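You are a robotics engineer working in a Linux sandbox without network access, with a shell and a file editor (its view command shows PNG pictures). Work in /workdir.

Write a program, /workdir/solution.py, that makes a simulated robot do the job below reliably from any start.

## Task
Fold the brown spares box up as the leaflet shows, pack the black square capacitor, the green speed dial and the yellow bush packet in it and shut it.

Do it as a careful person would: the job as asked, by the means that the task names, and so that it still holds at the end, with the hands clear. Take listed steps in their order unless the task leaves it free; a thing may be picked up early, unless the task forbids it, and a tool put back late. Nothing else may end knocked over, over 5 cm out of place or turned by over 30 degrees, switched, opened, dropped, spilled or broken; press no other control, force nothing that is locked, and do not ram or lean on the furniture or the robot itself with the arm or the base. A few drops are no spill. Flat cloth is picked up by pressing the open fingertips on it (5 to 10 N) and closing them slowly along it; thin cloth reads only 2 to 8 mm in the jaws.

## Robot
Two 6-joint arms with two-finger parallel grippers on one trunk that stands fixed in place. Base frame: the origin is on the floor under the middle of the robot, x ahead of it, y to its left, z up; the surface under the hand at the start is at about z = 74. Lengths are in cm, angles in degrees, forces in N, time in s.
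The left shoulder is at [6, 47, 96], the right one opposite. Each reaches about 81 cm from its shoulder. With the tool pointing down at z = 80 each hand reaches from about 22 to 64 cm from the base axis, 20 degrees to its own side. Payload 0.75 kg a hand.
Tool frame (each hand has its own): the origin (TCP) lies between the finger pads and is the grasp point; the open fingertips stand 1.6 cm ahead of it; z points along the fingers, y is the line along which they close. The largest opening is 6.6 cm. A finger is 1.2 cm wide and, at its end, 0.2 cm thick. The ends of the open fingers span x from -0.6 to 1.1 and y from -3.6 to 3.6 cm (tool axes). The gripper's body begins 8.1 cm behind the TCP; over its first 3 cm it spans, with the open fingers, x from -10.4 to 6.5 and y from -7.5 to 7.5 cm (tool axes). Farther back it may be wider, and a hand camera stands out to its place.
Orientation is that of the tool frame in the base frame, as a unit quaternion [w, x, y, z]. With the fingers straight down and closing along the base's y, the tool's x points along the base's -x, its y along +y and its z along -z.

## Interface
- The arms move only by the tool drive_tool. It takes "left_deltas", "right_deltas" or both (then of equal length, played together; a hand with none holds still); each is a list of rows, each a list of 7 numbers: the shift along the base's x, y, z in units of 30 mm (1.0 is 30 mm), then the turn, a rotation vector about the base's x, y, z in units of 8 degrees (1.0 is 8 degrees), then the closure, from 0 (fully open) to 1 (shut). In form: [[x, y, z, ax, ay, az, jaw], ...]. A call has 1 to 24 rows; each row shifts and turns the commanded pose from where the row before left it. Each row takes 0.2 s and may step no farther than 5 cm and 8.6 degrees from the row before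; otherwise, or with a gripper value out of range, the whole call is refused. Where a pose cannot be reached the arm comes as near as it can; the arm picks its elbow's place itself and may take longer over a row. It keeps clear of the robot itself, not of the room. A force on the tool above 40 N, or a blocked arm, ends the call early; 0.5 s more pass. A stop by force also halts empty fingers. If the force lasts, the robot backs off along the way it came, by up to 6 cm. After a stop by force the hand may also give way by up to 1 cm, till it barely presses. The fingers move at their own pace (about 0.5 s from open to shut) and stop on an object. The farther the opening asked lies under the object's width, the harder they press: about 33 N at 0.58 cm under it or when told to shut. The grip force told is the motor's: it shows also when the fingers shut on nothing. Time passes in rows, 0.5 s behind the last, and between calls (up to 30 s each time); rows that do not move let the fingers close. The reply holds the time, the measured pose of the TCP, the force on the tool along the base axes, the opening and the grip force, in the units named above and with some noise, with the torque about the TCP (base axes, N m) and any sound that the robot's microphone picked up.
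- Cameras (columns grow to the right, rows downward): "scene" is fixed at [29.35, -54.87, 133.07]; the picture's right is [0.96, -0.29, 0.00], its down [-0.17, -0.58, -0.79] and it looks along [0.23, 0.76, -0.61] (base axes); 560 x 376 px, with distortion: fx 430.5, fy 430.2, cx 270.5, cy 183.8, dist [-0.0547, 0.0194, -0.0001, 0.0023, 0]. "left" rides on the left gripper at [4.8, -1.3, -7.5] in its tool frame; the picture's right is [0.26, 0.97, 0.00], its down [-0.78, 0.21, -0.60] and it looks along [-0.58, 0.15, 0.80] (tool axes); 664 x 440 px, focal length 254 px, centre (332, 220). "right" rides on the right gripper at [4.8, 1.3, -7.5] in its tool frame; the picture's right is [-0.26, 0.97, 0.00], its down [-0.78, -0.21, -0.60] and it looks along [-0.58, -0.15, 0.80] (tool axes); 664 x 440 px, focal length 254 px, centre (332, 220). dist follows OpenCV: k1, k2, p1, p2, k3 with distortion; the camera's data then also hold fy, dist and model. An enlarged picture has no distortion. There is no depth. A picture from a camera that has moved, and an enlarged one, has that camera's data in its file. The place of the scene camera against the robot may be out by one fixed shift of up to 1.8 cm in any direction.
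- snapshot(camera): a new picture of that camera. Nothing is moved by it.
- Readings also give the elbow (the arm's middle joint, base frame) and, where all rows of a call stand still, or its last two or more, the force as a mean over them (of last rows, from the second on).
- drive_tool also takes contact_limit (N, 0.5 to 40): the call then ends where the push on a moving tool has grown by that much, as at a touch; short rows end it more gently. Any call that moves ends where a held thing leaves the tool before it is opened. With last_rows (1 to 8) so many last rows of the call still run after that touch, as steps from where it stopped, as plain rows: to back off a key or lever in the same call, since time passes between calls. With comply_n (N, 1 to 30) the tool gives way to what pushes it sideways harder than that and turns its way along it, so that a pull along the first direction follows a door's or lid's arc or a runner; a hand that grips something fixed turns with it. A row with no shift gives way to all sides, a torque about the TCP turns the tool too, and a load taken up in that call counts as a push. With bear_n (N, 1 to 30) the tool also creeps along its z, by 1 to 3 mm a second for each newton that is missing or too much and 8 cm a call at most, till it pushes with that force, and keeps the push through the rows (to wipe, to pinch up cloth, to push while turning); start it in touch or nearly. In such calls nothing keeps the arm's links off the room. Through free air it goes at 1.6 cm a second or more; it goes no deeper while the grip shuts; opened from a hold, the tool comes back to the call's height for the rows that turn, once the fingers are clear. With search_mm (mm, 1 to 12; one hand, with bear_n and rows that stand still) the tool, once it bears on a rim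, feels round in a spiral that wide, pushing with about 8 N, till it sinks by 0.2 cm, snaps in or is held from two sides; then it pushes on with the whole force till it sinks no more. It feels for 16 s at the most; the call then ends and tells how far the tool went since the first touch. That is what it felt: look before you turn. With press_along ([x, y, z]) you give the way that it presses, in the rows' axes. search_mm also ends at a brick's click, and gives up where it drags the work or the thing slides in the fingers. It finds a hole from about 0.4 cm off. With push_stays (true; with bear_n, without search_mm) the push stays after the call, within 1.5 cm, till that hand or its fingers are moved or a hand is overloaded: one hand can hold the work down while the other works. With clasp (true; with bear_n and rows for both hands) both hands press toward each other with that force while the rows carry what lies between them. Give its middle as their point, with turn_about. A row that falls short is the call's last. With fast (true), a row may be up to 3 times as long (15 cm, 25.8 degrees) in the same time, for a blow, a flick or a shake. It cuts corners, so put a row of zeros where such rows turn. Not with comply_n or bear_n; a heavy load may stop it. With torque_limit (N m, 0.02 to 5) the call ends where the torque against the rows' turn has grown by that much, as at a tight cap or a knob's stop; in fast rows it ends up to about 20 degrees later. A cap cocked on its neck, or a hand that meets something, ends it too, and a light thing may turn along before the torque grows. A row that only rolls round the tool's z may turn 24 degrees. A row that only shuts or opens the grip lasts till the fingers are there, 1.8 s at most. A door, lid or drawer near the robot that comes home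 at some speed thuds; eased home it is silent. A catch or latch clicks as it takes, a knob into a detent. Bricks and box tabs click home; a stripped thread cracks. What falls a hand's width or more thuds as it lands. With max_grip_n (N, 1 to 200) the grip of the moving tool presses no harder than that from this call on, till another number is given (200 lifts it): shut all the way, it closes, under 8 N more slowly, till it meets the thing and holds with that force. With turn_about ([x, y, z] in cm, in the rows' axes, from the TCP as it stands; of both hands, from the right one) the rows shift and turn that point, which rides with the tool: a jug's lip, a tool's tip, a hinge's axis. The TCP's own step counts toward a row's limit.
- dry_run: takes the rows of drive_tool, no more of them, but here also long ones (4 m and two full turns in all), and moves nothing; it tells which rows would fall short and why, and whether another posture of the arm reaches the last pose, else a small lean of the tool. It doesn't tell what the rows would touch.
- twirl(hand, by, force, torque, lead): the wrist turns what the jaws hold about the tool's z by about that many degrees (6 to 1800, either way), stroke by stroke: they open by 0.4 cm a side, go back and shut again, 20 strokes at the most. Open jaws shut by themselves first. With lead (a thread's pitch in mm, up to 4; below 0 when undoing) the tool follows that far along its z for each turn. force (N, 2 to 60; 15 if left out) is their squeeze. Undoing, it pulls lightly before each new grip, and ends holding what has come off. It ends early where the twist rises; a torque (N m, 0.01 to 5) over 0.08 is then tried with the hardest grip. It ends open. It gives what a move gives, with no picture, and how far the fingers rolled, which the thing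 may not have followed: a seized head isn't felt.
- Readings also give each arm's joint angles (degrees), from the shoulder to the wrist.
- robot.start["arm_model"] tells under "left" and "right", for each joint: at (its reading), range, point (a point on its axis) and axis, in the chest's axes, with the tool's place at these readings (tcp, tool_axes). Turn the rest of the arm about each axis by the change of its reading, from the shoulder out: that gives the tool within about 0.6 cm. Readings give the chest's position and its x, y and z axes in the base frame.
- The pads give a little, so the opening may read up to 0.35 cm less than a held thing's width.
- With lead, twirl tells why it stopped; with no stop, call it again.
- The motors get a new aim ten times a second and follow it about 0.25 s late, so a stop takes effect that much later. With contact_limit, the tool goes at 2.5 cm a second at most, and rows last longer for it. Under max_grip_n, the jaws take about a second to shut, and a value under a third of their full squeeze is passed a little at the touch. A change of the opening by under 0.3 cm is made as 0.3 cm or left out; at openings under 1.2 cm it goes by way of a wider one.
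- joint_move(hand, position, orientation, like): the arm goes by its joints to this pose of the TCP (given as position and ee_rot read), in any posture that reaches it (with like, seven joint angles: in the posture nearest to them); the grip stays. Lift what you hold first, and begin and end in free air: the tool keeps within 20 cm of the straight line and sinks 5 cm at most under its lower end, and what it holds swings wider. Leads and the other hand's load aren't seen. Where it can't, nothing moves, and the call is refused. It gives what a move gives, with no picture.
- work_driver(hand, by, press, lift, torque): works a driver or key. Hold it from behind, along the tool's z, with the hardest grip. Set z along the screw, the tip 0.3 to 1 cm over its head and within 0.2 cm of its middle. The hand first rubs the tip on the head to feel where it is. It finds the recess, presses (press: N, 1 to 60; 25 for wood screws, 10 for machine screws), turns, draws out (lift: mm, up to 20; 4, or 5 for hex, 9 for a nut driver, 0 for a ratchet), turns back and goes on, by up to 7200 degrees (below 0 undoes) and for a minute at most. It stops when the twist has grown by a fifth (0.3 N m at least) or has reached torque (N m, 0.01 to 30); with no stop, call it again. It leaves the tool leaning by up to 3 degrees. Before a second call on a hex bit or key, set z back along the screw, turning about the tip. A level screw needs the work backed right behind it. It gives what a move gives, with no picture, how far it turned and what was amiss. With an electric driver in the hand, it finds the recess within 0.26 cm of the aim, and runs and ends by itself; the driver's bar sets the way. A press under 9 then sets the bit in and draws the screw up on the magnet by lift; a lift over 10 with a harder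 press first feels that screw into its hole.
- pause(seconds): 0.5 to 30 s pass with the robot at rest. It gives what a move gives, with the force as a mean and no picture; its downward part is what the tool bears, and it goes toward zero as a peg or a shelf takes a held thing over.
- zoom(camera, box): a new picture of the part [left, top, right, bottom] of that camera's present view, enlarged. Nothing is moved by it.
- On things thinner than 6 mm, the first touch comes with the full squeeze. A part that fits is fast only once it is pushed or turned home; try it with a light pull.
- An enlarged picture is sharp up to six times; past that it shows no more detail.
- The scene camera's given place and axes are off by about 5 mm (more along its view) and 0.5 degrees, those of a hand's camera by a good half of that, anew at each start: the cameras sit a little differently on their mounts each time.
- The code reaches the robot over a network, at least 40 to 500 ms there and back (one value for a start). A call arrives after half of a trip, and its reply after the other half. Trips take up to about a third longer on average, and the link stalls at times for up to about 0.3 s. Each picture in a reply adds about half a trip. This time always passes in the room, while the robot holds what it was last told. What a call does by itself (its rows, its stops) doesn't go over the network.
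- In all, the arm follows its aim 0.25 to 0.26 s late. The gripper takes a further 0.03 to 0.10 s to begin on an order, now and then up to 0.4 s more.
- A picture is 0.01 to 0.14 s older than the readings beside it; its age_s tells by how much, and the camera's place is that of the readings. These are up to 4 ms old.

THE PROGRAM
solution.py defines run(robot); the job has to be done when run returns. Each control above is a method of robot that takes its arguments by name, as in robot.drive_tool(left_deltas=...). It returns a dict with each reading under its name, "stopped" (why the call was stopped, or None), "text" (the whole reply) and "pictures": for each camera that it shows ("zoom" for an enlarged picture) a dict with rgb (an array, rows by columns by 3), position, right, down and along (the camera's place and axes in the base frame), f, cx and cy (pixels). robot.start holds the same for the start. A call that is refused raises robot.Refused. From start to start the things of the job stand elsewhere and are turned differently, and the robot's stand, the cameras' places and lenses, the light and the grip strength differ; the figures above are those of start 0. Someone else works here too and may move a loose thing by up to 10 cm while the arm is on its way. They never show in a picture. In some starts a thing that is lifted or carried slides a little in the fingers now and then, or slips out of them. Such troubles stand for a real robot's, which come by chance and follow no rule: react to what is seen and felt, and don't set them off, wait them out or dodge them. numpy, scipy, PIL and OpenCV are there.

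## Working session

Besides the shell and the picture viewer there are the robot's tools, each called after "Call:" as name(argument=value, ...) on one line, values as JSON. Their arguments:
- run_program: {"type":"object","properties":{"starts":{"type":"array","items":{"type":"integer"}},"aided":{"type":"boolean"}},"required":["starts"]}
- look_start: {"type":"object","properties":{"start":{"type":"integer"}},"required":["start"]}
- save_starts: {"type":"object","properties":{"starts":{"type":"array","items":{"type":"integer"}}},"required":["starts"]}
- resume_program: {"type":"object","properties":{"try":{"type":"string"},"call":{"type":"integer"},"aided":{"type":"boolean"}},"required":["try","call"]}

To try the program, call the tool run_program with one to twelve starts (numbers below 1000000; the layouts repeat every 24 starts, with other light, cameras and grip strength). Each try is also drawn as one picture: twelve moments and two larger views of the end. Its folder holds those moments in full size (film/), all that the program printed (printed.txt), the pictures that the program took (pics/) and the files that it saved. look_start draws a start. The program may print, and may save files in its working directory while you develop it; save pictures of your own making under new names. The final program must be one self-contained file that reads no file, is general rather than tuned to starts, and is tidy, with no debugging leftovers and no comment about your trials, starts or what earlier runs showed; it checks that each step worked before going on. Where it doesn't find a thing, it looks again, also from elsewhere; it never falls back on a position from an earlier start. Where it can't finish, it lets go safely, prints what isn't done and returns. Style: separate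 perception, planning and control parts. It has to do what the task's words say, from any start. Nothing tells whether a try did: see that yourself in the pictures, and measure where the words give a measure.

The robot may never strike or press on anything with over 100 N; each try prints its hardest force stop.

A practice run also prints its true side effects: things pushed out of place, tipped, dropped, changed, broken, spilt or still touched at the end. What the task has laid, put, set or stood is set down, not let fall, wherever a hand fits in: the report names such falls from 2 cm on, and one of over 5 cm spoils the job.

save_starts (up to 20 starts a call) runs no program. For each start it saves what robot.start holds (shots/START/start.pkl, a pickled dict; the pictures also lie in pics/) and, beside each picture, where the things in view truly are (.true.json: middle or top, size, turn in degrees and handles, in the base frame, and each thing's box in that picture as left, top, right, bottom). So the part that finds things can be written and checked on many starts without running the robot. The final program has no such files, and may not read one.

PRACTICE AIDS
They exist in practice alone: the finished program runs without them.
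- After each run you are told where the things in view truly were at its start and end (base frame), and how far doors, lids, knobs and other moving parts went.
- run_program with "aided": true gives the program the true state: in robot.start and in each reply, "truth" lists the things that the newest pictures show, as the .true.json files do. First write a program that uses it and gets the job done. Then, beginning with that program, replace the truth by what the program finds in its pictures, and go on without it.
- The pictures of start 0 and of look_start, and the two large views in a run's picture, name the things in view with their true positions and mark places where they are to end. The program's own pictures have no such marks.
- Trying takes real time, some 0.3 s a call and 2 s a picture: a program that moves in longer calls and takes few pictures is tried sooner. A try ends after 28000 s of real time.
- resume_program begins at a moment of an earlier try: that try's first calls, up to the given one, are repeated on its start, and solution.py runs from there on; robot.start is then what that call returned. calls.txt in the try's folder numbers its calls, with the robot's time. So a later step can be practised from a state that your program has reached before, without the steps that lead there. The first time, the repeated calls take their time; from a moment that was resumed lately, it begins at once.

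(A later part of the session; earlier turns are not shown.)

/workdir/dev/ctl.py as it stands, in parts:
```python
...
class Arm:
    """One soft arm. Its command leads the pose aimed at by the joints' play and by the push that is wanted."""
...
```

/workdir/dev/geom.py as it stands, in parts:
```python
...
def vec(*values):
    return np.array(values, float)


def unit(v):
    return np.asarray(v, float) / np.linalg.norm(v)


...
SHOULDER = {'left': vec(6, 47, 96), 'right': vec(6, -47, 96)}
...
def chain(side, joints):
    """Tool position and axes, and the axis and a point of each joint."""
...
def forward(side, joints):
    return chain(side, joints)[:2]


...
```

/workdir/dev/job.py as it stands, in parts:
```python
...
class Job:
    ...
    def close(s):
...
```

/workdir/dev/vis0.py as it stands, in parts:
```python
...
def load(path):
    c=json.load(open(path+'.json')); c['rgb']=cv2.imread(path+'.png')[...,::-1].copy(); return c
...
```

View /workdir/dev/m.png

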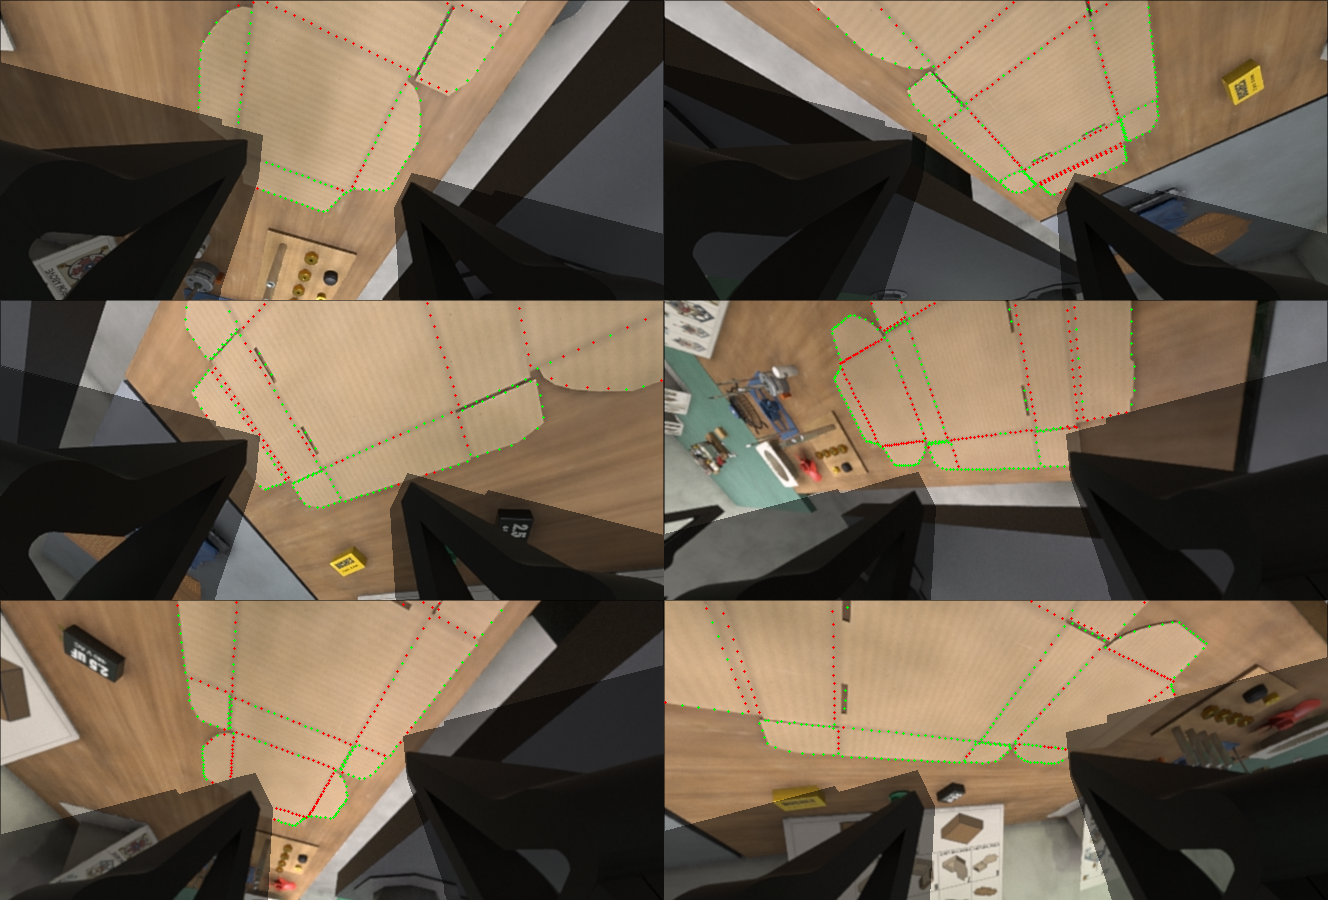

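```bash
cd /workdir/dev; cat > s3.py <<'E'
import pickle
from see import *
np.set_printoptions(precision=2,suppress=True,linewidth=200)
out=pickle.load(open('cal.pkl','rb'))
def skew(v): return np.cross(np.eye(3),v)
def basis(side,q,tr,eye,p,R,kinds):
    _,_,axes,piv=chain(side,q); J=np.vstack([np.cross(axes,eye-piv).T,axes.T]); B=[];S=[]
    if 'j' in kinds: B.append(J); S+=[np.radians(2)]*6
    if 'b' in kinds: B.append(np.block([[np.eye(3),-skew(eye-SHOULDER[side])],[np.zeros((3,3)),np.eye(3)]])); S+=[.5]*3+[np.radians(1)]*3
    if 'c' in kinds: B.append(np.block([[R,np.zeros((3,3))],[np.zeros((3,3)),R]])); S+=[.3]*3+[np.radians(.4)]*3
    if 'g' in kinds:
        tau=np.cross(axes,p-R[:,2]*12-piv)@(-UP)/40; B.append((J*tau)[:,1:5]); S+=[np.radians(1.5)]*4
    if 't' in kinds: B.append(J*np.sign(tr)); S+=[np.radians(.5)]*6
    if 's' in kinds: B.append(J*np.radians(q-vec(45,15,100,0,60,0))); S+=[0.02]*6
    if 'l' in kinds: B.append(np.vstack([np.c_[unit(piv[2]-piv[1]),unit(piv[3]-piv[2])],np.zeros((3,2))])); S+=[.3]*2
    return np.hstack(B),np.array(S)
for run,O in out.items():
  for side in ('left','right'):
    o=[x for x in O if x[0]==side]
    for kinds in ('j','jc','jcb','jcg','jct','jcs','jcbg','jcbgt','jcbgts'):
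        Bs=[basis(side,x[1],x[2],x[3],x[8],x[9],kinds) for x in o]; S=Bs[0][1]
        W=[np.linalg.inv(np.linalg.inv(x[5])+np.diag(vec(.1,.1,.1,.003,.003,.003)**2)) for x in o]
        def solve(idx): return np.linalg.solve(sum(Bs[i][0].T@W[i]@Bs[i][0] for i in idx)+np.diag(1/S**2),sum(Bs[i][0].T@W[i]@o[i][4] for i in idx))
        E=np.array([o[i][4]-Bs[i][0]@solve([k for k in range(len(o)) if k!=i]) for i in range(len(o))])
        th=solve(range(len(o)))
        print(run[-2:],side[0],kinds.ljust(7),'pos',E[:,:3].std(0),'rot',np.degrees(E[:,3:].std(0)), np.degrees(th[:6]) if kinds in('jc','jcbgt') else '', np.r_[th[6:9],np.degrees(th[9:12]),th[12:15],np.degrees(th[15:])] if kinds=='jcbgt' else '')
    print('raw',np.sqrt((np.array([x[4] for x in o])**2).mean(0))*vec(1,1,1,57.3,57.3,57.3),'meas sd',np.median([np.sqrt(np.diag(np.linalg.inv(x[5]))) for x in o],0)*vec(1,1,1,57.3,57.3,57.3))
E
python3 s3.py
```

```text
13 l j       pos [0.24 0.23 0.2 ] rot [0.27 0.53 0.22]  
13 l jc      pos [0.24 0.22 0.2 ] rot [0.27 0.46 0.23] [ 0.52  0.24 -0.07 -2.13  0.35 -1.44] 
13 l jcb     pos [0.25 0.2  0.21] rot [0.26 0.51 0.23]  
13 l jcg     pos [0.24 0.22 0.2 ] rot [0.28 0.46 0.23]  
13 l jct     pos [0.23 0.21 0.2 ] rot [0.28 0.47 0.26]  
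13 l jcs     pos [0.23 0.2  0.19] rot [0.31 0.48 0.29]  
13 l jcbg    pos [0.26 0.2  0.21] rot [0.25 0.52 0.23]  
13 l jcbgt   pos [0.25 0.2  0.2 ] rot [0.24 0.5  0.25] [ 0.28 -0.29  0.76 -2.13  0.03 -1.59] [ 0.27 -0.5   0.2   0.03  0.01 -0.07  0.19 -0.07 -0.18  0.01  0.08  0.07  0.21  0.06  0.39  0.51 -0.02 -0.   -0.02 -0.06 -0.01  0.01]
13 l jcbgts  pos [0.26 0.21 0.2 ] rot [0.27 0.51 0.26]  
raw [0.29 0.3  0.25 2.15 1.09 2.66] meas sd [0.38 0.38 0.3  0.53 0.76 0.37]
13 r j       pos [0.26 0.26 0.24] rot [0.24 0.35 0.25]  
13 r jc      pos [0.12 0.2  0.19] rot [0.13 0.3  0.16] [-0.37  0.18  0.47 -0.08 -0.52  1.08] 
13 r jcb     pos [0.15 0.18 0.19] rot [0.11 0.34 0.16]  
13 r jcg     pos [0.12 0.2  0.18] rot [0.14 0.31 0.16]  
13 r jct     pos [0.12 0.2  0.19] rot [0.13 0.31 0.16]  
13 r jcs     pos [0.14 0.16 0.18] rot [0.14 0.32 0.16]  
13 r jcbg    pos [0.16 0.18 0.19] rot [0.12 0.35 0.16]  
13 r jcbgt   pos [0.15 0.18 0.19] rot [0.11 0.35 0.16] [ 0.14  0.54  0.16  0.04 -0.57  1.6 ] [ 0.63 -0.11 -0.06  0.13 -0.3   0.04 -0.28  0.22  0.19 -0.16  0.24  0.02 -0.22  0.76 -0.35 -0.15 -0.    0.02 -0.02 -0.05 -0.05  0.  ]
13 r jcbgts  pos [0.16 0.13 0.18] rot [0.12 0.35 0.15]  
raw [0.46 0.27 0.61 0.37 0.73 1.11] meas sd [0.32 0.21 0.26 0.29 0.61 0.31]
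15 l j       pos [0.28 0.28 0.23] rot [0.34 0.59 0.19]  
15 l jc      pos [0.27 0.19 0.18] rot [0.3  0.48 0.22] [ 0.08  0.09 -0.21  0.36  0.16  2.47] 
15 l jcb     pos [0.25 0.18 0.16] rot [0.26 0.45 0.2 ]  
15 l jcg     pos [0.28 0.19 0.19] rot [0.3  0.47 0.21]  
15 l jct     pos [0.28 0.19 0.19] rot [0.3  0.48 0.24]  
15 l jcs     pos [0.27 0.2  0.19] rot [0.31 0.47 0.22]  
15 l jcbg    pos [0.25 0.18 0.16] rot [0.26 0.46 0.2 ]  
15 l jcbgt   pos [0.25 0.18 0.16] rot [0.27 0.46 0.22] [-0.35 -0.43 -0.23  0.3   0.19  1.98] [-0.05 -0.37  0.17  0.08  0.54  0.09 -0.17  0.18 -0.03 -0.14  0.29 -0.1   0.16  0.25  0.57  0.25 -0.01  0.02  0.02 -0.01 -0.01  0.06]
15 l jcbgts  pos [0.25 0.18 0.16] rot [0.28 0.45 0.23]  
raw [0.34 0.35 0.32 0.76 1.23 2.43] meas sd [0.4  0.34 0.31 0.54 0.75 0.38]
15 r j       pos [0.26 0.29 0.17] rot [0.2  0.38 0.21]  
15 r jc      pos [0.19 0.14 0.21] rot [0.14 0.32 0.14] [ 0.54 -0.59  0.73 -0.31 -1.77 -3.03] 
15 r jcb     pos [0.18 0.14 0.18] rot [0.14 0.32 0.13]  
15 r jcg     pos [0.2  0.14 0.2 ] rot [0.16 0.33 0.13]  
15 r jct     pos [0.19 0.15 0.21] rot [0.14 0.32 0.15]  
15 r jcs     pos [0.21 0.12 0.18] rot [0.16 0.36 0.18]  
15 r jcbg    pos [0.18 0.14 0.18] rot [0.14 0.32 0.13]  
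15 r jcbgt   pos [0.18 0.14 0.18] rot [0.15 0.32 0.13] [ 0.54  0.26 -0.19 -0.45 -1.59 -3.02] [ 0.17 -0.29 -0.08  0.25  0.34  0.13  0.32  0.2  -0.14 -0.07  0.23 -0.14 -0.33  0.45  0.39 -0.02  0.01  0.01 -0.01 -0.   -0.01  0.02]
15 r jcbgts  pos [0.19 0.12 0.17] rot [0.15 0.32 0.15]  
raw [0.44 0.24 0.29 0.77 1.64 3.77] meas sd [0.33 0.21 0.27 0.3  0.59 0.29]
```

```bash
cd /workdir/dev
cp job.py job_old.py; cp dbg.py dbg_old.py; cp plan.py plan_old.py; cp ctl.py ctl_old.py
cat ../runs/060_start20/solution.py | head -30; python3 - <<'E'
import pickle,json,glob
from ctl import *
o=[]
for k in range(24):
    d=pickle.load(open(f'/workdir/shots/{k}/start.pkl','rb'))
    b=[t for f in glob.glob(f'/workdir/shots/{k}/pics/*.true.json') for t in json.load(open(f))['things'] if t['name']=='brown spares box'][0]
    e=[np.linalg.norm(forward(s,np.delete(vec(*d[s+'_joint angles']),2))[0]-d[s+'_position']) for s in SHOULDER]
    m=[]
    for s in SHOULDER:
        a=Arm(s,d); m+=list((d['pictures'][s]['position']-a.position)@a.axes)
    o.append([b['foot_top_z'][0],*e,*d['chest position'],*d['left_position'],*d['right_position'],*m,d['pictures']['left']['f'],*b['size']])
np.set_printoptions(precision=2,suppress=True,linewidth=200); print(np.min(o,0)); print(np.max(o,0))
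E
```

```text
import sys; sys.path.insert(0,'/workdir/dev')
from job import *
def run(robot):
    j=s=Job(robot,'059_start20'); h=j.hands; l,r=j.left,j.right; box=j.box
    l.width=r.width=0; inward=box.axes@Y
    h.back_off({l:UP*4}); h.move(l,Step(l.tip+vec(0,12,4)))
    s.park(l)
    h.move(r,Step(width=2.0,rows=5),max_grip_n=200); h.show(r,'open')
    h.back_off({r:UP*1.5})
    h.move(r,Step(width=0,rows=8)); h.show(r,'shut'); s.look(); box=s.box
    goal=Box(41,-5,0,box.angles)
    h.move(r,Step(goal.at(*box.local(r.tip)),goal.axes@box.axes.T@r.axes),pace=0.8); h.show(r,'carried')
    h.move(r,Step(width=2.5,rows=5)); h.back_off({r:UP*7}); s.withdraw(r); s.park(); s.look(('scene','left','right'))
    for name in ('far wing','flap','near wing'):
        s.fold(name,dwell=10)
[ 74.     0.02   0.03  -0.01  -0.02  95.99  30.32  17.11  96.87  27.65 -10.94  94.39   4.74  -1.39  -7.44   4.78   1.23  -7.56 254.2   16.3   16.3    0.3 ]
[ 74.     0.09   0.13   0.02   0.02  96.02  46.08  39.18 107.12  35.16  -1.05 107.18   4.92  -1.17  -7.37   4.87   1.33  -7.5  254.2   16.3   16.3    0.3 ]
```

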